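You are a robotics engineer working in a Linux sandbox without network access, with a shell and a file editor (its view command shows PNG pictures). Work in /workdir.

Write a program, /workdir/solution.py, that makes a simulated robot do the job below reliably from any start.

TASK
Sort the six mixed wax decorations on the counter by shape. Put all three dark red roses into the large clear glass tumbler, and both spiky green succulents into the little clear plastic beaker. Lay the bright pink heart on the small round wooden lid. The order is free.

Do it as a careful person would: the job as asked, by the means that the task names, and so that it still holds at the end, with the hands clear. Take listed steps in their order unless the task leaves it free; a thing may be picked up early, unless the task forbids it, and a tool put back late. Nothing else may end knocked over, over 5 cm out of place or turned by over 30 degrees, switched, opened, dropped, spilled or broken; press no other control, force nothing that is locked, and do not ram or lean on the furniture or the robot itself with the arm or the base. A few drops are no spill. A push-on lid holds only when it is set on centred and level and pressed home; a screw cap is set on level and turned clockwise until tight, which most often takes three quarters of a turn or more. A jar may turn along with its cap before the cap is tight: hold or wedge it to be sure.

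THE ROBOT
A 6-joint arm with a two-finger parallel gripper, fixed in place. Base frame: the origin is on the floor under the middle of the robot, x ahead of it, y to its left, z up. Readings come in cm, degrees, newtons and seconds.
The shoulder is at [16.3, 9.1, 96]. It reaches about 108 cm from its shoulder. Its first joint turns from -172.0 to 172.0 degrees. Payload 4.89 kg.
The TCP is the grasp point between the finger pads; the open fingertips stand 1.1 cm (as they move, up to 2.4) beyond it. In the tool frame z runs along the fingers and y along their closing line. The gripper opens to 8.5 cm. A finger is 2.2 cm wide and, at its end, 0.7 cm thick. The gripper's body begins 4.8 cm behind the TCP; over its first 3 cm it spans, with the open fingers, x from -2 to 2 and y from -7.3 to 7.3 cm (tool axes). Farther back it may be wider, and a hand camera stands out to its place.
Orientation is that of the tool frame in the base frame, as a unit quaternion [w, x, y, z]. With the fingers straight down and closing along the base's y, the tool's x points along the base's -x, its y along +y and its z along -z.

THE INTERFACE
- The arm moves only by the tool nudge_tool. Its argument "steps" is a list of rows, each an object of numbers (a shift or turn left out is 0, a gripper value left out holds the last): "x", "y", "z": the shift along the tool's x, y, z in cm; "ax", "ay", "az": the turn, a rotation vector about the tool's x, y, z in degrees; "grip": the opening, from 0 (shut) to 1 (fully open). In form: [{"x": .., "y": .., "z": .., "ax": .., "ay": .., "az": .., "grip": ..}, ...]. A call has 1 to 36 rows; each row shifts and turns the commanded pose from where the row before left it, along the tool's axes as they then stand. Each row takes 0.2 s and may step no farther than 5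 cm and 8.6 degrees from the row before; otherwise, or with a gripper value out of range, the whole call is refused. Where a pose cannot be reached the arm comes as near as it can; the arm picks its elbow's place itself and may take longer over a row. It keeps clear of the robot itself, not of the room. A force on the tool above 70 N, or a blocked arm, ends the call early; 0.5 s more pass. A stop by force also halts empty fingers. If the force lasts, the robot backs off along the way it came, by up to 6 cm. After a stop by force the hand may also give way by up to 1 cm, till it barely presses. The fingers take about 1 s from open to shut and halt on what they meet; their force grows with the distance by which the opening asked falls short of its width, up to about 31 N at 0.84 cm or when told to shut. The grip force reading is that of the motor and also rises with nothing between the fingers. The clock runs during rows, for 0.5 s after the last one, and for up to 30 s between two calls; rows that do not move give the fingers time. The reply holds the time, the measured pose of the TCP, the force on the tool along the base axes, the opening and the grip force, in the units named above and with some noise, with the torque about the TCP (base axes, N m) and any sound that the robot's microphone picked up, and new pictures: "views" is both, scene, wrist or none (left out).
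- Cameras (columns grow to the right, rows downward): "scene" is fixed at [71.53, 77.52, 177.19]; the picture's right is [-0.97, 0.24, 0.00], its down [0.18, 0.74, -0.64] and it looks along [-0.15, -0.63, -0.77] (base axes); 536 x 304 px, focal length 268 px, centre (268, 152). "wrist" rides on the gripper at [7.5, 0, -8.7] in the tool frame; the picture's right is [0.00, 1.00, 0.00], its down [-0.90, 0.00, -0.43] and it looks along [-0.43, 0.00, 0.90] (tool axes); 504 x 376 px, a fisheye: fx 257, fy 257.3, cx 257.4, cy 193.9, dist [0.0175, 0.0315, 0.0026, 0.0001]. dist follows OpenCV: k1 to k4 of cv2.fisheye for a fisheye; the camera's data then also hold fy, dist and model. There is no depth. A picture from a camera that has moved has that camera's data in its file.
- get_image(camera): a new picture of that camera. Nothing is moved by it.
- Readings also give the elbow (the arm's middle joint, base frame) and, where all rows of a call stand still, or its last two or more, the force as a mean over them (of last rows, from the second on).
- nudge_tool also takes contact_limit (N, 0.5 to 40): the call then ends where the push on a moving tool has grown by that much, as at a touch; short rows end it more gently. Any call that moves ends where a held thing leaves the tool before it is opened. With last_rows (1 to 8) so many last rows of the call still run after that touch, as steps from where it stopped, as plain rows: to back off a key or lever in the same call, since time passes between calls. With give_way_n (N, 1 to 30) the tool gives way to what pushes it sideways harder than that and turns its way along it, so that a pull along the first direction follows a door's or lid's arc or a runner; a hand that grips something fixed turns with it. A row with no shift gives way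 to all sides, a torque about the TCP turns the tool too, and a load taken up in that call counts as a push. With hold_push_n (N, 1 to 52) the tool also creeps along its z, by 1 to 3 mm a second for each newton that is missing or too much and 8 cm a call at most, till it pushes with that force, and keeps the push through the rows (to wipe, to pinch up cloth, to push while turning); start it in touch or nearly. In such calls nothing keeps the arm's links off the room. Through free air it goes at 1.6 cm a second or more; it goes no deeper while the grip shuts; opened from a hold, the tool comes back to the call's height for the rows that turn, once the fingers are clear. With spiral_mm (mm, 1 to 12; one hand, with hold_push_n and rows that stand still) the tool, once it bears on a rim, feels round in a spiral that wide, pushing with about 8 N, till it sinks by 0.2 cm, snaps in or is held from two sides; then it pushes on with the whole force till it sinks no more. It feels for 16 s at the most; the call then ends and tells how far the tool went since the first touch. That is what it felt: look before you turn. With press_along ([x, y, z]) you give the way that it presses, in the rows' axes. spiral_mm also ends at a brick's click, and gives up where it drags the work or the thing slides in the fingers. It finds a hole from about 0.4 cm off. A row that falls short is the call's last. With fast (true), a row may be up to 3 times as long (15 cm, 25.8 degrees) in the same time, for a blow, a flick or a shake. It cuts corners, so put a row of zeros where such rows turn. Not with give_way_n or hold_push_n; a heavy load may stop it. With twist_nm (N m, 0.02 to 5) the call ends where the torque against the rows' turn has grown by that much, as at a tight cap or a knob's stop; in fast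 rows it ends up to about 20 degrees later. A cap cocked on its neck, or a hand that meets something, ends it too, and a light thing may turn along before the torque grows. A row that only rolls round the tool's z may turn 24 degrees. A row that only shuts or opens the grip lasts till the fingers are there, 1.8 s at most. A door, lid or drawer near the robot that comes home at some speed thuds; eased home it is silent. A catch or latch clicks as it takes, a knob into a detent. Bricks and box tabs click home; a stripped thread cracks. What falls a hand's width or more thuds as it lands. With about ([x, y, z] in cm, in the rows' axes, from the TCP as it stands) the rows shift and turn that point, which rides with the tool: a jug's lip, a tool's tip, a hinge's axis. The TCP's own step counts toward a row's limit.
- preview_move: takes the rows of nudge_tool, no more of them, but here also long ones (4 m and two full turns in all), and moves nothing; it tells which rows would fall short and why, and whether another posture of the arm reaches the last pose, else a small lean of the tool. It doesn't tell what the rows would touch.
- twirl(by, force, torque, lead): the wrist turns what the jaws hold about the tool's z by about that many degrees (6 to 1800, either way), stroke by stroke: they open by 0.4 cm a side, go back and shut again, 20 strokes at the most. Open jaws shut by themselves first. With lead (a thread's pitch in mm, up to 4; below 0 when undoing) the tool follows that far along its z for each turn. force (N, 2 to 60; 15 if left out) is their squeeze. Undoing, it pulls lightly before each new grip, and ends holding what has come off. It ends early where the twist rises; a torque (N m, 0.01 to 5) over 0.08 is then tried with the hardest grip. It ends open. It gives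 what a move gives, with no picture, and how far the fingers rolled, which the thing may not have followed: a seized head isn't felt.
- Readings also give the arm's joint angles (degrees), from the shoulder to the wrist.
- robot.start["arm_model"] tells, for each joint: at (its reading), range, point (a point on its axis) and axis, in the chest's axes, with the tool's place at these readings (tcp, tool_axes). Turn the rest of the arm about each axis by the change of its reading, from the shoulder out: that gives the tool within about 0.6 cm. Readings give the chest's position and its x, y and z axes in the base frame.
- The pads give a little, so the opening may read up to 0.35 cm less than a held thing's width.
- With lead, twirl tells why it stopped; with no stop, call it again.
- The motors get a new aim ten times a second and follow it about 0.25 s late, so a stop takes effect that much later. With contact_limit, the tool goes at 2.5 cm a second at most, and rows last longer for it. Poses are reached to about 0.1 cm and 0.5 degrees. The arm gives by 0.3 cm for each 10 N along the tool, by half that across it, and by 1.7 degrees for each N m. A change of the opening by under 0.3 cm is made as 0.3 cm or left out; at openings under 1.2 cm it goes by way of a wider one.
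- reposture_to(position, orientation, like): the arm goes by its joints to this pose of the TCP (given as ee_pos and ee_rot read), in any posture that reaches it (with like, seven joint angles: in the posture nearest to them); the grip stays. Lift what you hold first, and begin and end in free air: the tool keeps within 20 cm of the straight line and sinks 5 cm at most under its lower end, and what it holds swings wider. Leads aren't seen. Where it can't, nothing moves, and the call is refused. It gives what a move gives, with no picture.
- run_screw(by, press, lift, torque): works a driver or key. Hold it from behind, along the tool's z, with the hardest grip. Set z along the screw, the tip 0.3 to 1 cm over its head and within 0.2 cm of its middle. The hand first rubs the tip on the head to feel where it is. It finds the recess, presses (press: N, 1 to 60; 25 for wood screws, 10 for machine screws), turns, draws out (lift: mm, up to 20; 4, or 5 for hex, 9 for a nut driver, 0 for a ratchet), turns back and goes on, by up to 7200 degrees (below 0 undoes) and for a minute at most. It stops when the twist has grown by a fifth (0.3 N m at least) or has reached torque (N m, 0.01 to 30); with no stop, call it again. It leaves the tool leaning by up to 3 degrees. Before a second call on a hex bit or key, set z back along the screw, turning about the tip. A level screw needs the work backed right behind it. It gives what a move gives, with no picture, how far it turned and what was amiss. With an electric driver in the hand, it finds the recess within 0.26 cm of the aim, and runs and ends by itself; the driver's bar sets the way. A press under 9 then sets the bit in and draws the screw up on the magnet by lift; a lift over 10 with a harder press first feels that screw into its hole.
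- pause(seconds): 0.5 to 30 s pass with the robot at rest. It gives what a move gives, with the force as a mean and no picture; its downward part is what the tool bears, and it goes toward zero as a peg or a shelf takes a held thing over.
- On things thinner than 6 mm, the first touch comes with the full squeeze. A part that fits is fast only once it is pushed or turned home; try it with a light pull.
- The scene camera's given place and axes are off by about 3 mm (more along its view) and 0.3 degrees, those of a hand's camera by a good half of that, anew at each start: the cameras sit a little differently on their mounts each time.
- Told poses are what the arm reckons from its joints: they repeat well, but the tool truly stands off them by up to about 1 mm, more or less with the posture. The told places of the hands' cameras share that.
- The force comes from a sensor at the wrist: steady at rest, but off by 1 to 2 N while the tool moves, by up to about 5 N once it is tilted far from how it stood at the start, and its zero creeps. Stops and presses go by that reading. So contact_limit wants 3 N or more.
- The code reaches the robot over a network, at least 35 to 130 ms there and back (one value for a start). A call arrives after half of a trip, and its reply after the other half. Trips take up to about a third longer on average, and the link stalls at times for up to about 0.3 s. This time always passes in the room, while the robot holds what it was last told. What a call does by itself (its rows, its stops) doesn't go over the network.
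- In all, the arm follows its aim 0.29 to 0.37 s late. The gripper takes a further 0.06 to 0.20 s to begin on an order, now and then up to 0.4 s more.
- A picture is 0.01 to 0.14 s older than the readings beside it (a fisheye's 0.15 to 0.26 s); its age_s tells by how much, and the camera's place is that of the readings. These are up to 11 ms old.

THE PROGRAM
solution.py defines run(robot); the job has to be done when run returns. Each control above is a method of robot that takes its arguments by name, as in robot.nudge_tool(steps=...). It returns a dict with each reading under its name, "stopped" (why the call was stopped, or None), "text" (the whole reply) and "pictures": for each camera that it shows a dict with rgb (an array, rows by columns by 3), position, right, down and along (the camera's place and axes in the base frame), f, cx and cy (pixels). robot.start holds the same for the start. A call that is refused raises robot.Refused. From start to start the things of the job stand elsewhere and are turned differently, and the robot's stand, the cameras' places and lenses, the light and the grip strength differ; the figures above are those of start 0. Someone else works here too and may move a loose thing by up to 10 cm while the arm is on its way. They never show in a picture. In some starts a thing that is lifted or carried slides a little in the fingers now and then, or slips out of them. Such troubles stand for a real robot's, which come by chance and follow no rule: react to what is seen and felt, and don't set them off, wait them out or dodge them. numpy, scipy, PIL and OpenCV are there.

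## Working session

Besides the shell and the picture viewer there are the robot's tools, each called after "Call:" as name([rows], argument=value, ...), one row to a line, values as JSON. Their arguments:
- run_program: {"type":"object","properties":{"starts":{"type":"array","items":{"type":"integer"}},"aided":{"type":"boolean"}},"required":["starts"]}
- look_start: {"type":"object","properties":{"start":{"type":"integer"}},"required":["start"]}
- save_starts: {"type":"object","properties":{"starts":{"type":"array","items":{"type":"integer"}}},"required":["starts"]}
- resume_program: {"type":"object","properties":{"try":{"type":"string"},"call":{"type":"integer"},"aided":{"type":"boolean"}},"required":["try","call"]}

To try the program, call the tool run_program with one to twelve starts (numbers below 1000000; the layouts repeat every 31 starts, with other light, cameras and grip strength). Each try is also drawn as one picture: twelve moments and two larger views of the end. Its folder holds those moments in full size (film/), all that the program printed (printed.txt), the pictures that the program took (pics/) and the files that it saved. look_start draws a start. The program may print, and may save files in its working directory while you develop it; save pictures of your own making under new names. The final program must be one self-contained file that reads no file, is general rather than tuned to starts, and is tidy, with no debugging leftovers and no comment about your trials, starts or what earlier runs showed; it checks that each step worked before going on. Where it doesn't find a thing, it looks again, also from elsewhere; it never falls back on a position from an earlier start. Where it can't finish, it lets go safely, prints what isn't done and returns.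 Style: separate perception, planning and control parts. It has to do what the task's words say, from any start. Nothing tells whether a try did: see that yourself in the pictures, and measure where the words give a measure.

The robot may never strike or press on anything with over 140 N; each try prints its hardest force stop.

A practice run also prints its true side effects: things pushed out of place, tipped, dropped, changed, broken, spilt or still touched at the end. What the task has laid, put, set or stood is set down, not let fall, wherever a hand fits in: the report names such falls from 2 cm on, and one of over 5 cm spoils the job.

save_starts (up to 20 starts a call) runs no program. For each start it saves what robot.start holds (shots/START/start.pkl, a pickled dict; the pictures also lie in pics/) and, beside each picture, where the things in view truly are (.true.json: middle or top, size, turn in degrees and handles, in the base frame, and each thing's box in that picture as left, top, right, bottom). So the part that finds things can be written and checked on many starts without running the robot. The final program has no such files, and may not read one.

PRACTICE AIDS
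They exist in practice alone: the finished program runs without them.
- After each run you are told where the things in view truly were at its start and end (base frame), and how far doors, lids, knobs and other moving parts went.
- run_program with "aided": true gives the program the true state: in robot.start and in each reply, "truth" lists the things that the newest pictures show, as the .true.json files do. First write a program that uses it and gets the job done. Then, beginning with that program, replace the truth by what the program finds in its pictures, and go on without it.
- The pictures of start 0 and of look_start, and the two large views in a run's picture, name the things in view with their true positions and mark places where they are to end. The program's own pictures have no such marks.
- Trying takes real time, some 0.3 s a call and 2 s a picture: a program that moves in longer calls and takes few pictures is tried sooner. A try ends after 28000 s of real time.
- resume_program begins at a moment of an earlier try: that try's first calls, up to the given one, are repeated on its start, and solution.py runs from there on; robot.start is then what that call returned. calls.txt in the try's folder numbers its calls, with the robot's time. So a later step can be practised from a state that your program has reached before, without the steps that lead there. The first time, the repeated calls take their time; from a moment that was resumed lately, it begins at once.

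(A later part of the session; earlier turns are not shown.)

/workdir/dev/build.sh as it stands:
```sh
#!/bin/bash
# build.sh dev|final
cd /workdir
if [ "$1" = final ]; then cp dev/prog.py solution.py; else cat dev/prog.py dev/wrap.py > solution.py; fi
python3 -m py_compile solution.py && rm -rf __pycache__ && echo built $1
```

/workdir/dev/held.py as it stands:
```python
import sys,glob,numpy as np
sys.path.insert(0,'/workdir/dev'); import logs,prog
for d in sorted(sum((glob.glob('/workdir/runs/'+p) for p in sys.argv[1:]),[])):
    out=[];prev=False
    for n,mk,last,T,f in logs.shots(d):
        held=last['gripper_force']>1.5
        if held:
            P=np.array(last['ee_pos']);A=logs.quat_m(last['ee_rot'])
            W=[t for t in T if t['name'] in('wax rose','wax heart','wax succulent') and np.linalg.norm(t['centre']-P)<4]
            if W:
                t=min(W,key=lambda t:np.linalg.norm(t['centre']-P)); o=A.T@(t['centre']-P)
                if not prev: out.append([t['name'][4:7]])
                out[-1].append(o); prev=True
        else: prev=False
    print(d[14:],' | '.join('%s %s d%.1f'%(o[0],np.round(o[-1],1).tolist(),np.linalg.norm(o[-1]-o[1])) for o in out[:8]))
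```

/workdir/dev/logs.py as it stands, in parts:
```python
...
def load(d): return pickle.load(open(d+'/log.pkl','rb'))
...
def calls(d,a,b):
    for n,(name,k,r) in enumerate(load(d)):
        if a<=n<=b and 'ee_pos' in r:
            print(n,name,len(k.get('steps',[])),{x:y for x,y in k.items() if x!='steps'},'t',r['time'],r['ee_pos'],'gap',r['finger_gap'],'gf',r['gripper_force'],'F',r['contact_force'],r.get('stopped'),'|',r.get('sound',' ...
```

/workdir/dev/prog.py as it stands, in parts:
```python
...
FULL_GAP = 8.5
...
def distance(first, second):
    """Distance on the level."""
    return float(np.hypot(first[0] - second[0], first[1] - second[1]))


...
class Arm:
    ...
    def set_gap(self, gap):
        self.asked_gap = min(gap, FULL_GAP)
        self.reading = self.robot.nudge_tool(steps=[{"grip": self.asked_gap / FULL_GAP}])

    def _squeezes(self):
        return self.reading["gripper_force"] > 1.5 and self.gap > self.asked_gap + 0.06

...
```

Call:
run_program(starts=[5,8,17,3,6,9,12,13,16,30], aided=true)

```text
start 5: the program ran to its end; ended at 323 s after 172 calls; force stops 0; side effects: none; picture: runs/014_start5/film.png
truly, at the start (base frame, cm): wax rose middle [58.2, 30.0, 93.0], turned -90.0 degrees; candle glass middle [60.1, 13.7, 95.6], turned 120.0 degrees; wax rose middle [67.9, 24.4, 93.0], turned -90.0 degrees; wax rose middle [67.4, 35.8, 92.9], turned 167.0 degrees; wax succulent middle [63.4, 24.2, 93.2], turned -81.0 degrees; plastic beaker middle [84.7, 27.8, 94.2], turned 130.0 degrees; wax succulent middle [69.1, 29.8, 93.1], turned 170.0 degrees; wax heart middle [61.2, 34.4, 92.7], turned 111.0 degrees; wooden candle lid middle [82.6, 45.0, 91.7], turned 66.0 degrees
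truly, at the end (base frame, cm): wax rose middle [59.3, 15.5, 93.7], turned -142.0 degrees; candle glass middle [60.1, 13.7, 95.6], turned 120.0 degrees; wax succulent middle [85.2, 27.3, 94.9], turned -99.0 degrees; plastic beaker middle [84.7, 27.8, 94.2], turned 130.0 degrees; wax succulent middle [84.4, 28.0, 92.5], turned 172.0 degrees; wax heart middle [83.0, 44.8, 93.2], turned 106.0 degrees; wooden candle lid middle [82.6, 45.0, 91.7], turned 66.0 degrees; number two cork trivet middle [64.7, 30.0, 91.5], turned -90.0 degrees
truly, parts that move: top wax counter drawer slides from 0 (shut) to 475 (open) mm: 0 at the start, 0 to 0 on the way, 0 at the end; left wax counter cupboard door turns from 0 (shut) to 94 (open) degrees: 0 at the start, 0 to 0 on the way, 0 at the end
All six decorations are sorted.

start 8: the program ran to its end; ended at 368 s after 198 calls; force stops 0; side effects: none; picture: runs/014_start8/film.png
truly, at the start (base frame, cm): wax rose middle [71.5, 25.1, 93.0], turned 127.0 degrees; candle glass middle [70.8, -22.9, 95.6], turned -74.0 degrees; wax rose middle [77.4, 21.7, 93.0], turned -44.0 degrees; wax succulent middle [71.9, 19.4, 93.2], turned -90.0 degrees; plastic beaker middle [92.4, 7.9, 94.2], turned -140.0 degrees; wax succulent middle [78.7, 26.3, 93.1], turned 2.0 degrees; wax heart middle [71.9, 30.6, 92.7], turned -90.0 degrees; wooden candle lid middle [79.0, 50.9, 91.7], turned -77.0 degrees
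truly, at the end (base frame, cm): wax rose middle [71.1, -22.8, 95.3], turned 100.0 degrees; candle glass middle [70.8, -22.9, 95.6], turned -74.0 degrees; wax succulent middle [92.5, 8.1, 92.6], turned -135.0 degrees; plastic beaker middle [92.6, 8.1, 94.2], turned -141.0 degrees; wax succulent middle [92.8, 8.4, 94.9], turned -62.0 degrees; decoration mould middle [94.4, -7.4, 92.1], turned -78.0 degrees
truly, parts that move: top wax counter drawer slides from 0 (shut) to 475 (open) mm: 0 at the start, 0 to 0 on the way, 0 at the end; second wax counter drawer slides from 0 (shut) to 475 (open) mm: 0 at the start, 0 to 0 on the way, 0 at the end
Setback: the fingers closed on nothing.
All six decorations are sorted.

start 17: the program ran to its end; ended at 313 s after 169 calls; force stops 0; side effects: none; picture: runs/014_start17/film.png
truly, at the start (base frame, cm): wax rose middle [70.0, 25.5, 93.0], turned -142.0 degrees; candle glass middle [60.5, 22.1, 95.6], turned -97.0 degrees; wax rose middle [74.5, 30.3, 93.0], turned 84.0 degrees; wax rose middle [77.7, 26.5, 92.9], turned -4.0 degrees; wax succulent middle [72.4, 19.4, 93.2], turned -90.0 degrees; plastic beaker middle [73.8, -1.1, 94.2], turned 169.0 degrees; wax succulent middle [79.3, 20.2, 93.1], turned 103.0 degrees; wax heart middle [80.9, 30.6, 92.7], turned 157.0 degrees; wooden candle lid middle [87.6, 40.8, 91.7], turned 167.0 degrees
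truly, at the end (base frame, cm): wax rose middle [60.9, 20.1, 93.7], turned 165.0 degrees; candle glass middle [60.5, 22.1, 95.6], turned -97.0 degrees; wax rose middle [61.4, 23.0, 93.2], turned 30.0 degrees; wax succulent middle [73.9, -0.9, 92.6], turned -124.0 degrees; plastic beaker middle [73.8, -1.1, 94.2], turned 170.0 degrees; wax succulent middle [73.5, -1.4, 94.9], turned 81.0 degrees; wax heart middle [87.7, 40.8, 93.2], turned 161.0 degrees; wooden candle lid middle [87.6, 40.8, 91.7], turned 167.0 degrees; number two cork trivet middle [75.6, 25.0, 91.5], turned -90.0 degrees; candle wick middle [88.7, 23.4, 97.3], turned 30.0 degrees; candle wick middle [90.2, 25.2, 97.3], turned -10.0 degrees; candle wick middle [90.3, 22.0, 97.3], turned -90.0 degrees; candle wick middle [91.9, 23.6, 97.3], turned -50.0 degrees; wick tin middle [90.3, 23.6, 94.0], turned -90.0 degrees
All six decorations are sorted.

start 3: the program ran to its end; ended at 313 s after 165 calls; force stops 0; side effects: none; picture: runs/014_start3/film.png
truly, at the start (base frame, cm): wax rose middle [63.5, 13.0, 93.0], turned -90.0 degrees; candle glass middle [63.4, -14.1, 95.6], turned -128.0 degrees; wax rose middle [73.2, 7.4, 93.0], turned -90.0 degrees; wax rose middle [70.2, 16.6, 92.9], turned 115.0 degrees; wax succulent middle [68.3, 9.2, 93.2], turned -169.0 degrees; plastic beaker middle [90.9, 1.5, 94.2], turned -54.0 degrees; wax succulent middle [76.5, 13.0, 93.1], turned -90.0 degrees; wax heart middle [64.6, 19.0, 92.7], turned 172.0 degrees; wooden candle lid middle [59.6, 40.1, 91.7], turned -172.0 degrees; number two cork trivet middle [70.0, 13.0, 91.5], turned -90.0 degrees
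truly, at the end (base frame, cm): wax rose middle [64.8, -12.7, 93.5], turned -36.0 degrees; candle glass middle [63.4, -14.1, 95.6], turned -128.0 degrees; wax succulent middle [90.9, 1.5, 92.6], turned -175.0 degrees; plastic beaker middle [90.9, 1.5, 94.2], turned -54.0 degrees; wax succulent middle [90.9, 2.0, 94.9], turned -104.0 degrees; wax heart middle [59.9, 40.4, 93.2], turned -175.0 degrees; wooden candle lid middle [59.6, 40.1, 91.7], turned -173.0 degrees; number two cork trivet middle [70.0, 13.0, 91.5], turned -90.0 degrees
truly, parts that move: top wax counter drawer slides from 0 (shut) to 475 (open) mm: 0 at the start, 0 to 0 on the way, 0 at the end
All six decorations are sorted.

start 6: the program ran to its end; ended at 306 s after 172 calls; force stops 0; side effects: none; picture: runs/014_start6/film.png
truly, at the start (base frame, cm): wax rose middle [69.9, 29.3, 93.0], turned -69.0 degrees; candle glass middle [73.3, 10.7, 95.6], turned -166.0 degrees; wax rose middle [74.6, 30.7, 93.0], turned 97.0 degrees; wax rose middle [76.2, 36.0, 92.9], turned -116.0 degrees; wax succulent middle [71.8, 24.4, 93.2], turned -90.0 degrees; plastic beaker middle [77.0, -11.7, 94.2], turned 167.0 degrees; wax succulent middle [80.5, 30.1, 93.1], turned 167.0 degrees; wax heart middle [71.8, 35.6, 92.7], turned -90.0 degrees; wooden candle lid middle [64.1, 73.9, 91.7], turned -103.0 degrees
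truly, at the end (base frame, cm): candle glass middle [73.3, 10.7, 95.6], turned -166.0 degrees; wax succulent middle [76.6, -11.7, 94.9], turned -81.0 degrees; plastic beaker middle [76.8, -11.8, 94.2], turned 168.0 degrees; wax succulent middle [76.9, -12.1, 92.5], turned 159.0 degrees; wax heart middle [63.9, 73.7, 93.2], turned -65.0 degrees; wooden candle lid middle [64.1, 73.9, 91.7], turned -103.0 degrees; number two cork trivet middle [75.0, 30.0, 91.5], turned -90.0 degrees; candle wick middle [88.7, 28.4, 97.3], turned 30.0 degrees; candle wick middle [90.2, 30.2, 97.3], turned -10.0 degrees; candle wick middle [90.3, 27.0, 97.3], turned -90.0 degrees; candle wick middle [91.9, 28.6, 97.3], turned -50.0 degrees; wick tin middle [90.3, 28.6, 94.0], turned -90.0 degrees
truly, parts that move: top wax counter drawer slides from 0 (shut) to 475 (open) mm: 0 at the start, 0 to 0 on the way, 0 at the end; second wax counter drawer slides from 0 (shut) to 475 (open) mm: 0 at the start, 0 to 0 on the way, 0 at the end
All six decorations are sorted.

start 9: the program ran to its end; ended at 302 s after 176 calls; force stops 0; side effects: none; picture: runs/014_start9/film.png
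truly, at the start (base frame, cm): wax rose middle [67.2, 12.9, 93.0], turned 170.0 degrees; candle glass middle [71.7, -8.5, 95.6], turned 93.0 degrees; wax rose middle [75.7, 7.0, 93.0], turned -121.0 degrees; wax rose middle [70.8, 17.7, 92.9], turned -2.0 degrees; wax succulent middle [68.4, 4.9, 93.2], turned -150.0 degrees; plastic beaker middle [76.6, -19.0, 94.2], turned 82.0 degrees; wax succulent middle [76.5, 11.9, 93.1], turned -90.0 degrees; wax heart middle [66.8, 17.5, 92.7], turned -90.0 degrees; wooden candle lid middle [73.0, 35.7, 91.7], turned 154.0 degrees; number two cork trivet middle [70.0, 11.9, 91.5], turned -90.0 degrees
truly, at the end (base frame, cm): candle glass middle [71.7, -8.5, 95.6], turned 93.0 degrees; wax succulent middle [76.5, -19.0, 92.6], turned 176.0 degrees; plastic beaker middle [76.6, -19.0, 94.2], turned 82.0 degrees; wax succulent middle [76.6, -19.1, 94.9], turned -142.0 degrees; wax heart middle [73.4, 35.8, 93.2], turned -108.0 degrees; wooden candle lid middle [73.0, 35.7, 91.7], turned 154.0 degrees; number two cork trivet middle [70.0, 11.9, 91.5], turned -90.0 degrees
All six decorations are sorted.

start 12: the program ran to its end; ended at 405 s after 219 calls; force stops 0; side effects: none; picture: runs/014_start12/film.png
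truly, at the start (base frame, cm): wax rose middle [64.2, 21.1, 93.0], turned -39.0 degrees; candle glass middle [78.3, -3.3, 95.6], turned 95.0 degrees; wax rose middle [69.0, 18.1, 93.0], turned 176.0 degrees; wax rose middle [67.6, 32.2, 92.9], turned 68.0 degrees; wax succulent middle [69.8, 25.9, 93.2], turned -90.0 degrees; plastic beaker middle [91.0, 15.9, 94.2], turned 150.0 degrees; wax succulent middle [76.5, 25.2, 93.1], turned -90.0 degrees; wax heart middle [64.2, 27.4, 92.7], turned 36.0 degrees; wooden candle lid middle [66.3, 70.2, 91.7], turned -85.0 degrees
truly, at the end (base frame, cm): wax rose middle [78.2, -4.9, 93.7], turned -90.0 degrees; candle glass middle [78.3, -3.4, 95.6], turned 94.0 degrees; wax rose middle [79.9, -3.5, 93.3], turned 141.0 degrees; wax rose middle [76.2, -3.1, 93.4], turned 169.0 degrees; wax succulent middle [91.1, 15.5, 92.6], turned -112.0 degrees; plastic beaker middle [91.0, 15.7, 94.2], turned 150.0 degrees; wax succulent middle [91.1, 15.3, 94.9], turned -96.0 degrees; wax heart middle [66.2, 70.0, 93.2], turned 62.0 degrees; wooden candle lid middle [66.3, 70.2, 91.7], turned -86.0 degrees; number two cork trivet middle [70.0, 25.2, 91.5], turned -90.0 degrees
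Setback: the piece slipped out of the fingers.
Setback: the piece slipped out of the fingers.
All six decorations are sorted.

start 13: the program ran to its end; ended at 605 s after 290 calls; force stops 0; side effects: none; picture: runs/014_start13/film.png
truly, at the start (base frame, cm): wax rose middle [67.3, 20.4, 93.0], turned -164.0 degrees; candle glass middle [57.2, -1.8, 95.6], turned -19.0 degrees; wax rose middle [76.5, 19.6, 93.0], turned 156.0 degrees; wax rose middle [74.0, 30.6, 92.9], turned -90.0 degrees; wax succulent middle [72.3, 25.4, 93.2], turned 6.0 degrees; plastic beaker middle [66.6, 4.8, 94.2], turned 84.0 degrees; wax succulent middle [77.3, 25.0, 93.1], turned -90.0 degrees; wax heart middle [64.8, 28.5, 92.7], turned 5.0 degrees; wooden candle lid middle [63.7, 42.3, 91.7], turned -163.0 degrees
truly, at the end (base frame, cm): candle glass middle [57.2, -1.8, 95.6], turned -19.0 degrees; wax succulent middle [66.3, 4.7, 94.9], turned 18.0 degrees; plastic beaker middle [65.9, 5.1, 94.2], turned 93.0 degrees; wax succulent middle [65.9, 5.4, 92.5], turned -87.0 degrees; wax heart middle [63.8, 42.7, 93.2], turned 56.0 degrees; wooden candle lid middle [63.7, 42.3, 91.7], turned -163.0 degrees; number two cork trivet middle [70.8, 25.0, 91.5], turned -90.0 degrees
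truly, parts that move: top wax counter drawer slides from 0 (shut) to 475 (open) mm: 0 at the start, 0 to 0 on the way, 0 at the end
Setback: the fingers closed on nothing.
Setback: the piece slipped out of the fingers.
Setback: the piece slipped out of the fingers.
Not done: 1 of 2 succulent(s) not known to be at the beaker.

start 16: the program ran to its end; ended at 308 s after 171 calls; force stops 0; side effects: none; picture: runs/014_start16/film.png
truly, at the start (base frame, cm): wax rose middle [66.0, 18.5, 93.0], turned 9.0 degrees; candle glass middle [68.3, 0.2, 95.6], turned -98.0 degrees; wax rose middle [72.6, 10.2, 93.0], turned 0.0 degrees; wax rose middle [71.8, 16.2, 92.9], turned -127.0 degrees; wax succulent middle [63.9, 12.9, 93.2], turned -88.0 degrees; plastic beaker middle [68.4, -11.2, 94.2], turned 124.0 degrees; wax succulent middle [77.1, 17.6, 93.1], turned -156.0 degrees; wax heart middle [71.9, 22.2, 92.7], turned -60.0 degrees; wooden candle lid middle [61.6, 36.3, 91.7], turned -30.0 degrees; number two cork trivet middle [70.0, 17.5, 91.5], turned -90.0 degrees
truly, at the end (base frame, cm): candle glass middle [68.3, 0.2, 95.6], turned -98.0 degrees; wax succulent middle [68.6, -11.5, 94.9], turned -134.0 degrees; plastic beaker middle [68.4, -11.3, 94.2], turned 124.0 degrees; wax succulent middle [68.4, -11.3, 92.5], turned -170.0 degrees; wax heart middle [61.3, 36.0, 93.2], turned -44.0 degrees; wooden candle lid middle [61.6, 36.3, 91.7], turned -30.0 degrees; number two cork trivet middle [70.0, 17.5, 91.5], turned -90.0 degrees
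All six decorations are sorted.

start 30: the program ran to its end; ended at 342 s after 184 calls; force stops 0; side effects: none; picture: runs/014_start30/film.png
truly, at the start (base frame, cm): wax rose middle [77.5, 30.9, 93.0], turned 173.0 degrees; candle glass middle [62.1, 18.4, 95.6], turned -160.0 degrees; wax rose middle [83.6, 24.9, 93.0], turned 101.0 degrees; wax rose middle [72.3, 31.1, 92.9], turned -133.0 degrees; wax succulent middle [77.6, 24.3, 93.2], turned 109.0 degrees; plastic beaker middle [81.9, -11.7, 94.2], turned -62.0 degrees; wax succulent middle [83.4, 35.6, 93.1], turned 49.0 degrees; wax heart middle [75.8, 35.6, 92.7], turned -90.0 degrees; wooden candle lid middle [70.9, 70.4, 91.7], turned 50.0 degrees
truly, at the end (base frame, cm): wax rose middle [61.9, 18.1, 95.3], turned 179.0 degrees; candle glass middle [62.1, 18.4, 95.6], turned -160.0 degrees; wax heart middle [71.0, 70.2, 93.2], turned -117.0 degrees; wooden candle lid middle [70.9, 70.4, 91.7], turned 50.0 degrees; number two cork trivet middle [79.0, 30.0, 91.5], turned -90.0 degrees; candle wick middle [93.7, 28.4, 97.3], turned 30.0 degrees; candle wick middle [95.2, 30.2, 97.3], turned -10.0 degrees; candle wick middle [95.3, 27.0, 97.3], turned -90.0 degrees
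truly, parts that move: top wax counter drawer slides from 0 (shut) to 475 (open) mm: 0 at the start, 0 to 0 on the way, 0 at the end; second wax counter drawer slides from 0 (shut) to 475 (open) mm: 0 at the start, 0 to 0 on the way, 0 at the end
Setback: a rose is no longer where it was.
All six decorations are sorted.
```

```bash
cd /workdir; cat > dev/summ.py <<'E'
import sys,glob,re,numpy as np
sys.path.insert(0,'/workdir/dev'); import logs,prog
H={'wax rose':'candle glass','wax succulent':'plastic beaker','wax heart':'wooden candle lid'}
for d in sorted(sum((glob.glob('/workdir/runs/'+p) for p in sys.argv[1:]),[]),key=lambda d:(d.split('_')[0],int(d.split('start')[-1]))):
    L=logs.load(d); K={};K0={}; ev=[]
    for n,(name,k,r) in enumerate(L):
        for t in r.get('truth') or []:
            if 'size' in t and t['centre'][2]<120 and 'wick' not in t['name'] and 'slab' not in t['name']:
                key=(t['name'],tuple(t['size']))
                if key in K and t['name'] not in H and prog.distance(K[key]['centre'],t['centre'])>0.5: ev.append('#%d %s moved %.1f'%(n,t['name'],prog.distance(K[key]['centre'],t['centre'])))
                K[key]=t; K0.setdefault(key,t)
    C={k[0]:t for k,t in K.items()}
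    bad=[(k[0],t['centre']) for k,t in K.items() if k[0] in H and (prog.distance(t['centre'],C[H[k[0]]]['centre'])>3 or t['centre'][2]>97)]
    R=[r for _,_,r in L if 'ee_pos' in r]
    tr=open(d+'/trace.txt').read()
    sc={nm:[float(x) for x in re.findall(r'pinpoint %s score (\S+)'%nm,tr)] for nm in('glass','beaker','lid')}
    gf=[float(x) for x in re.findall(r' pick .* gf (\S+)',tr)]
    print(d[14:],'n',sum(k[0] in H for k in K),'BAD' if bad else 'ok',bad or '','gf %.0f-%.0f max %.0f'%(min(gf,default=0),max(gf,default=0),max(r['gripper_force'] for r in R)),'F %.0f'%max(np.linalg.norm(r['contact_force']) for r in R),'min sc',[min(v,default=0) for v in sc.values()],'lowerF',len(re.findall(r'lower \S+ False',tr)),ev or '')
    for l in tr.split('\n'):
        m=re.match(r'#(\d+) (pick|deliver|survey) RAISED (.*)',l)
        if m:
            n=int(m[1]); r=next(L[i][2] for i in range(n,0,-1) if 'ee_pos' in L[i][2])
            st=[L[i][2].get('stopped') for i in range(max(n-2,0),n+1) if L[i][2].get('stopped')]
            nxt=[t for i in range(n,min(n+14,len(L))) for t in L[i][2].get('truth') or [] if t['name'] in H]
            near=min(nxt,key=lambda t:prog.distance(t['centre'],r['ee_pos']),default=None)
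            print('    #%d'%n,m[3][:60],np.round(r['ee_pos'],1),(st[-1][:22] if st else ''),near and (near['name'][4:],near['centre'],near['tilt']))
E
python3 dev/summ.py '014_*'; python3 dev/held.py '014_*13' '014_*12'; grep -v look_at runs/014_start13/trace.txt | grep -n -B9 -A2 "deliver RAISED" | cut -c1-150
```

```text
014_start3 n 6 ok  gf 9-18 max 18 F 2 min sc [0.87, 0.74, 0.79] lowerF 0 
014_start5 n 6 ok  gf 7-27 max 27 F 2 min sc [0.62, 0.71, 0.82] lowerF 0 
014_start6 n 6 ok  gf 8-21 max 21 F 2 min sc [0.68, 0.46, 0.82] lowerF 0 
014_start8 n 6 ok  gf 9-18 max 18 F 2 min sc [0.87, 0.66, 0.84] lowerF 0 
    #26 Setback('the fingers closed on nothing') [72.  30.5 94.4]  ('heart', [74.7, 31.8, 92.7], 0)
014_start9 n 6 ok  gf 7-19 max 19 F 2 min sc [0.87, 0.76, 0.79] lowerF 0 
014_start12 n 6 ok  gf 6-19 max 19 F 2 min sc [0.65, 0.68, 0.83] lowerF 0 
    #76 Dropped('the piece slipped out of the fingers') [ 76.5  25.2 105.9] stopped in row 6: the  ('succulent', [76.7, 24.1, 93.1], 0)
    #150 Dropped('the piece slipped out of the fingers') [ 75.3   4.8 105.7] stopped in row 8: the  ('rose', [79.3, -3.5, 93.4], 0)
014_start13 n 6 ok  gf 5-18 max 18 F 2 min sc [0.83, 0.7, 0.82] lowerF 0 ['#129 plastic beaker moved 0.7']
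    #27 Setback('the fingers closed on nothing') [64.7 28.7 94.5]  ('heart', [70.3, 31.1, 92.7], 0)
    #54 Dropped('the piece slipped out of the fingers') [ 66.8   5.  105.9] stopped in row 7: the  ('succulent', [67.6, 14.2, 92.2], 0)
    #125 Dropped('the piece slipped out of the fingers') [ 66.5   5.4 105.9] stopped in row 17: the ('succulent', [65.9, 5.4, 92.5], 0)
014_start16 n 6 ok  gf 7-20 max 21 F 2 min sc [0.84, 0.7, 0.74] lowerF 0 
014_start17 n 6 ok  gf 7-19 max 20 F 1 min sc [0.83, 0.44, 0.77] lowerF 0 
014_start30 n 6 ok  gf 7-17 max 17 F 1 min sc [0.82, 0.77, 0.86] lowerF 0 
    #92 Setback('a rose is no longer where it was') [72.3 31.1 99.8]  ('rose', [77.5, 30.9, 93.0], 0)
014_start12 hea [-0.1, -0.0, 1.8] d0.1 | suc [0.1, 0.0, 1.2] d0.0 | suc [0.1, 0.1, 1.2] d0.0 | ros [-0.0, 0.0, 1.4] d0.0 | ros [0.1, -0.1, 1.6] d0.0 | ros [0.0, 0.1, 1.4] d0.1
014_start13 suc [0.1, -0.0, 1.3] d0.1 | hea [-0.2, -0.0, 1.7] d0.1 | ros [-0.1, -0.0, 1.5] d0.1 | ros [0.0, 0.0, 1.4] d0.1 | ros [-0.1, -0.0, 1.4] d0.0
22-#43 feel_toward False goal z 94.62 t 91.1 at [72.38 25.46 94.7 ] tw 10 ln 0 gap 4.33 gf 0.0 F [-0.05, 0.12, 0.32]
23-#44 feel_toward True goal z 93.02 t 93.3 at [72.39 25.45 94.18] tw 10 ln 0 gap 4.33 gf 0.0 F [0.1, 0.8, 0.8]
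24-#47 set_gap 3.7 -> 3.72 0.0 Fz 0.0
25-#48 set_gap 3.39 -> 3.4 0.1 Fz -0.1
26-#49 set_gap 3.08 -> 3.19 1.7 Fz 0.1
27-#50 set_gap 3.39 -> 3.49 0.1 Fz 0.0
28-#51 set_gap 2.86 -> 3.19 18.2 Fz -0.2
29-#51 pick succulent counter 90.96 tip 92.03 t 104.0 at [72.38 25.44 94.39] tw 10 ln 0 gap 3.19 gf 18.2 F [-0.37, -0.05, -0.03]
30-#54 set_gap 2.55 -> 2.48 0.0 Fz -0.2
31:#54 deliver RAISED Dropped('the piece slipped out of the fingers')
32-#55 set_gap 8.5 -> 8.53 0.0 Fz -0.4
33-#62 survey [('suc', [77.3, 25.1], 3.1, -0.96), ('ros', [76.5, 19.6], 2.4, -1.05), ('suc', [67.8, 14.4], 3.4, -0.99), ('ros', [67.2, 20.9], 3.0, -1.
--
76-#114 feel_toward False goal z 98.68 t 225.4 at [67.76 14.52 98.66] tw 60 ln 0 gap 4.33 gf 0.2 F [-0.34, 0.43, 0.04]
77-#115 hover_over succulent [67.68 14.37] 3.32 merit -0.16 light -1.03
78-#117 feel_toward False goal z 93.58 t 232.6 at [67.61 14.41 93.67] tw 60 ln -0 gap 4.33 gf 0.1 F [-0.15, 0.08, 0.32]
79-#118 feel_toward True goal z 91.98 t 234.7 at [67.61 14.39 93.18] tw 60 ln 0 gap 4.33 gf 0.4 F [-0.1, 0.7, 0.8]
80-#120 set_gap 3.63 -> 3.63 0.1 Fz -0.1
81-#121 set_gap 3.32 -> 3.32 0.0 Fz -0.1
82-#122 set_gap 3.01 -> 3.23 18.0 Fz 0.2
83-#122 pick succulent counter 90.96 tip 91.05 t 240.9 at [67.68 14.43 93.4 ] tw 60 ln 0 gap 3.23 gf 18.0 F [-0.52, 0.19, 0.03]
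84-#125 set_gap 2.7 -> 2.69 0.1 Fz 0.2
85:#125 deliver RAISED Dropped('the piece slipped out of the fingers')
86-#126 set_gap 8.5 -> 8.53 0.0 Fz 0.0
87-#168 survey [('ros', [76.4, 19.4], 2.6, -1.02), ('ros', [73.7, 30.9], 2.4, -1.04), ('hea', [63.5, 42.9], 2.3, -0.48), ('ros', [67.4, 20.7], 3.0, -1
```

```bash
cd /workdir; cat > dev/grips.py <<'E'
import sys,glob,re,numpy as np
G={}
for d in sorted(sum((glob.glob('/workdir/runs/'+p) for p in sys.argv[1:]),[])):
    try: L=open(d+'/trace.txt').read().split('\n')
    except FileNotFoundError: continue
    seq=[]
    for l in L:
        if ' hover_over ' in l: seq=[]
        m=re.match(r'#\d+ set_gap (\S+) -> (\S+) (\S+)',l)
        if m: seq.append(tuple(map(float,m.groups())))
        m=re.match(r'#\d+ pick (rose|heart|succulent)',l)
        if m:
            k=m[1]+('B' if m[1]=='rose' and seq[-1][1]>2.55 else ''); G.setdefault(k,[]).append((max(s[2] for s in seq),seq[-1][2],round(seq[-1][1]-seq[-1][0],2),d[14:],seq[-3:]))
for k,v in G.items():
    v.sort(); print(k,len(v),'peak',np.percentile([x[0] for x in v],[0,25,50,75,90,100]).round(0),'short',np.percentile([x[2] for x in v],[0,50,100]))
    for x in v[-2:]+v[:1]: print('     ',x[3],x[4])
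E
python3 dev/grips.py '01[1-4]_*'; grep "pinpoint beaker" runs/014_start17/trace.txt | head -5; grep "pinpoint glass" runs/014_start5/trace.txt | head -5
```

```text
succulent 41 peak [16. 17. 18. 19. 20. 27.] short [0.22 0.33 0.51]
      012_start21 [(3.68, 3.72, 0.1), (3.37, 3.38, 0.2), (3.06, 3.38, 21.4)]
      014_start5 [(3.64, 3.68, 0.1), (3.33, 3.36, 0.0), (3.02, 3.24, 26.7)]
      014_start30 [(3.64, 3.6, 0.0), (3.33, 3.41, 1.5), (3.02, 3.41, 15.6)]
heart 18 peak [ 8. 17. 18. 20. 21. 40.] short [0.17 0.33 0.43]
      014_start6 [(2.75, 2.71, 0.1), (2.44, 2.41, 0.1), (2.13, 2.38, 21.0)]
      012_start28 [(2.8, 2.81, 0.1), (2.49, 2.51, 0.2), (2.18, 2.35, 39.7)]
      012_start8 [(2.67, 2.81, 2.4), (2.98, 3.04, 0.1), (2.48, 2.81, 8.5)]
rose 34 peak [ 5.  7.  9. 11. 12. 18.] short [0.25 0.33 0.43]
      012_start10 [(2.35, 2.39, 0.1), (2.04, 2.92, 0.1), (1.73, 2.16, 16.2)]
      011_start1 [(2.36, 2.4, 0.0), (2.05, 2.16, 0.9), (1.74, 2.12, 18.5)]
      014_start13 [(2.66, 2.69, 0.0), (2.35, 2.35, 0.1), (2.04, 2.31, 4.7)]
roseB 16 peak [ 5.  7.  7. 10. 11. 13.] short [0.27  0.305 0.33 ]
      014_start16 [(3.19, 3.17, 0.0), (2.88, 2.93, 1.5), (2.57, 2.88, 11.6)]
      011_start1 [(2.54, 2.72, 4.2), (2.85, 2.84, 0.1), (2.39, 2.68, 12.7)]
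      012_start17 [(3.16, 3.15, 0.1), (2.85, 2.89, 0.0), (2.54, 2.81, 4.9)]
#53 pinpoint beaker score 0.76 off 0.14 [73.84 -0.99]
#55 pinpoint beaker score 0.65 off 0.08 [73.76 -0.99]
#55 pinpoint beaker score 0.65 off 0.08 [73.76 -0.99]
#58 pinpoint beaker score 0.53 off 0.09 [73.76 -1.03]
#58 pinpoint beaker score 0.48 off 0.68 [74.52 -0.99]
#102 pinpoint glass score 0.9 off 0.14 [60.16 13.58]
#104 pinpoint glass score 0.85 off 0.06 [60.12 13.62]
#104 pinpoint glass score 0.85 off 0.06 [60.12 13.62]
#107 pinpoint glass score 0.78 off 0.13 [60.04 13.54]
#107 pinpoint glass score 0.78 off 0.13 [60.04 13.54]
```

```bash
cd /workdir; python3 - <<'E'
import sys; sys.path.insert(0,'dev'); import logs
for d,test in (('runs/014_start5',lambda r:r['gripper_force']>25),('runs/012_start10',lambda r:r['finger_gap']==2.92)):
    L=logs.load(d); n=next(i for i,(a,b,r) in enumerate(L) if 'ee_pos' in r and test(r))
    logs.calls(d,n-2,n+4); print(L[n][2]['text'].split('gripper_force')[1][:400].replace('\n',' / '))
import glob,collections,re
c=collections.Counter()
for d in glob.glob('runs/01[24]_*'):
    for a,b,r in logs.load(d):
        for l in r.get('text','').split('\n'):
            k=re.sub(r'[-\d.]+','#',l)[:110]
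            c[k]+=1
for k,v in c.most_common(): 
    if v<1500: print(v,k)
E
```

```text
47 nudge_tool 1 {} t 99.1 [69.21, 29.76, 94.45] gap 3.68 gf 0.1 F [0.1, 0.6, -0.1] None | 
48 nudge_tool 1 {} t 100.8 [69.21, 29.76, 94.45] gap 3.36 gf 0.0 F [0.4, 0.6, -0.2] None | 
49 nudge_tool 1 {} t 102.5 [69.22, 29.76, 94.47] gap 3.24 gf 26.7 F [0.5, 1.0, 0.1] None | 
50 nudge_tool 6 {} t 104.5 [69.24, 29.66, 105.95] gap 3.24 gf 25.9 F [-0.1, 0.4, -0.7] None | 
51 nudge_tool 7 {} t 106.7 [85.03, 27.63, 105.95] gap 3.24 gf 26.1 F [-0.5, -0.7, 0.3] None | 
53 nudge_tool 9 {'contact_limit': 3.0} t 110.6 [84.7, 27.65, 100.85] gap 3.24 gf 26.2 F [-0.3, -0.5, 0.2] None | 
: 26.7 / joint angles: [14.3, 30.9, 0.0, 79.7, 110.8, 90.3, -11.2] / elbow: [27.0, 6.09, 132.41] / joints allow a turn about the tool's z of: [180.0, -160.0] / chest position: [-0.0, -0.0, 95.99] / chest axes: [[1.0, 0.0, 0.0], [0.0, 1.0, 0.0], [0.0, 0.0, 1.0]]
129 nudge_tool 1 {} t 216.9 [82.91, 12.79, 94.55] gap 2.69 gf 0.0 F [0.2, 0.1, 0.6] None | 
130 nudge_tool 1 {} t 218.3 [82.91, 12.79, 94.55] gap 2.39 gf 0.1 F [0.0, 0.1, 0.5] None | 
131 nudge_tool 1 {} t 219.7 [82.88, 12.79, 94.57] gap 2.92 gf 0.1 F [0.1, 0.1, 0.2] None | 
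132 nudge_tool 1 {} t 220.9 [82.88, 12.79, 94.57] gap 2.16 gf 16.2 F [0.4, 0.2, 0.1] None | 
133 nudge_tool 6 {} t 222.8 [82.9, 12.82, 106.04] gap 2.16 gf 15.4 F [0.3, 0.1, 0.4] None | 
134 nudge_tool 12 {} t 225.8 [86.88, -22.25, 105.76] gap 2.16 gf 16.0 F [0.0, 0.3, 0.5] None | 
: 0.1 / joint angles: [-0.4, 42.1, 0.0, 60.8, 103.1, 90.0, -9.6] / elbow: [34.5, 0.51, 127.49] / joints allow a turn about the tool's z of: [180.0, -160.0] / chest position: [0.0, -0.0, 95.99] / chest axes: [[1.0, 0.0, 0.0], [0.0, 1.0, 0.0], [0.0, 0.0, 1.0]]
898 taken
131 stopped in row #: the force on the tool changed by as much as was asked; the commanded pose now lies on the ro
12 stopped in row #: the held thing left the tool; the commanded pose is now the measured one
4 heard: thud
3 out of reach, approached as far as the arm can: row # (row #: the arm would meet the robot's body; short by # 
```

```bash
cd /workdir; python3 - <<'E'
s=open('dev/prog.py').read()
a='''        self.reading = self.robot.nudge_tool(steps=[{"grip": self.asked_gap / FULL_GAP}])
'''
assert a in s
s=s.replace(a,a+'''        if abs(self.gap - self.asked_gap) > 0.2 and not self._squeezes():
            self.reading = self.robot.pause(seconds=1.0)
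''')
open('dev/prog.py','w').write(s)
E
dev/build.sh dev
```

```text
built dev
```

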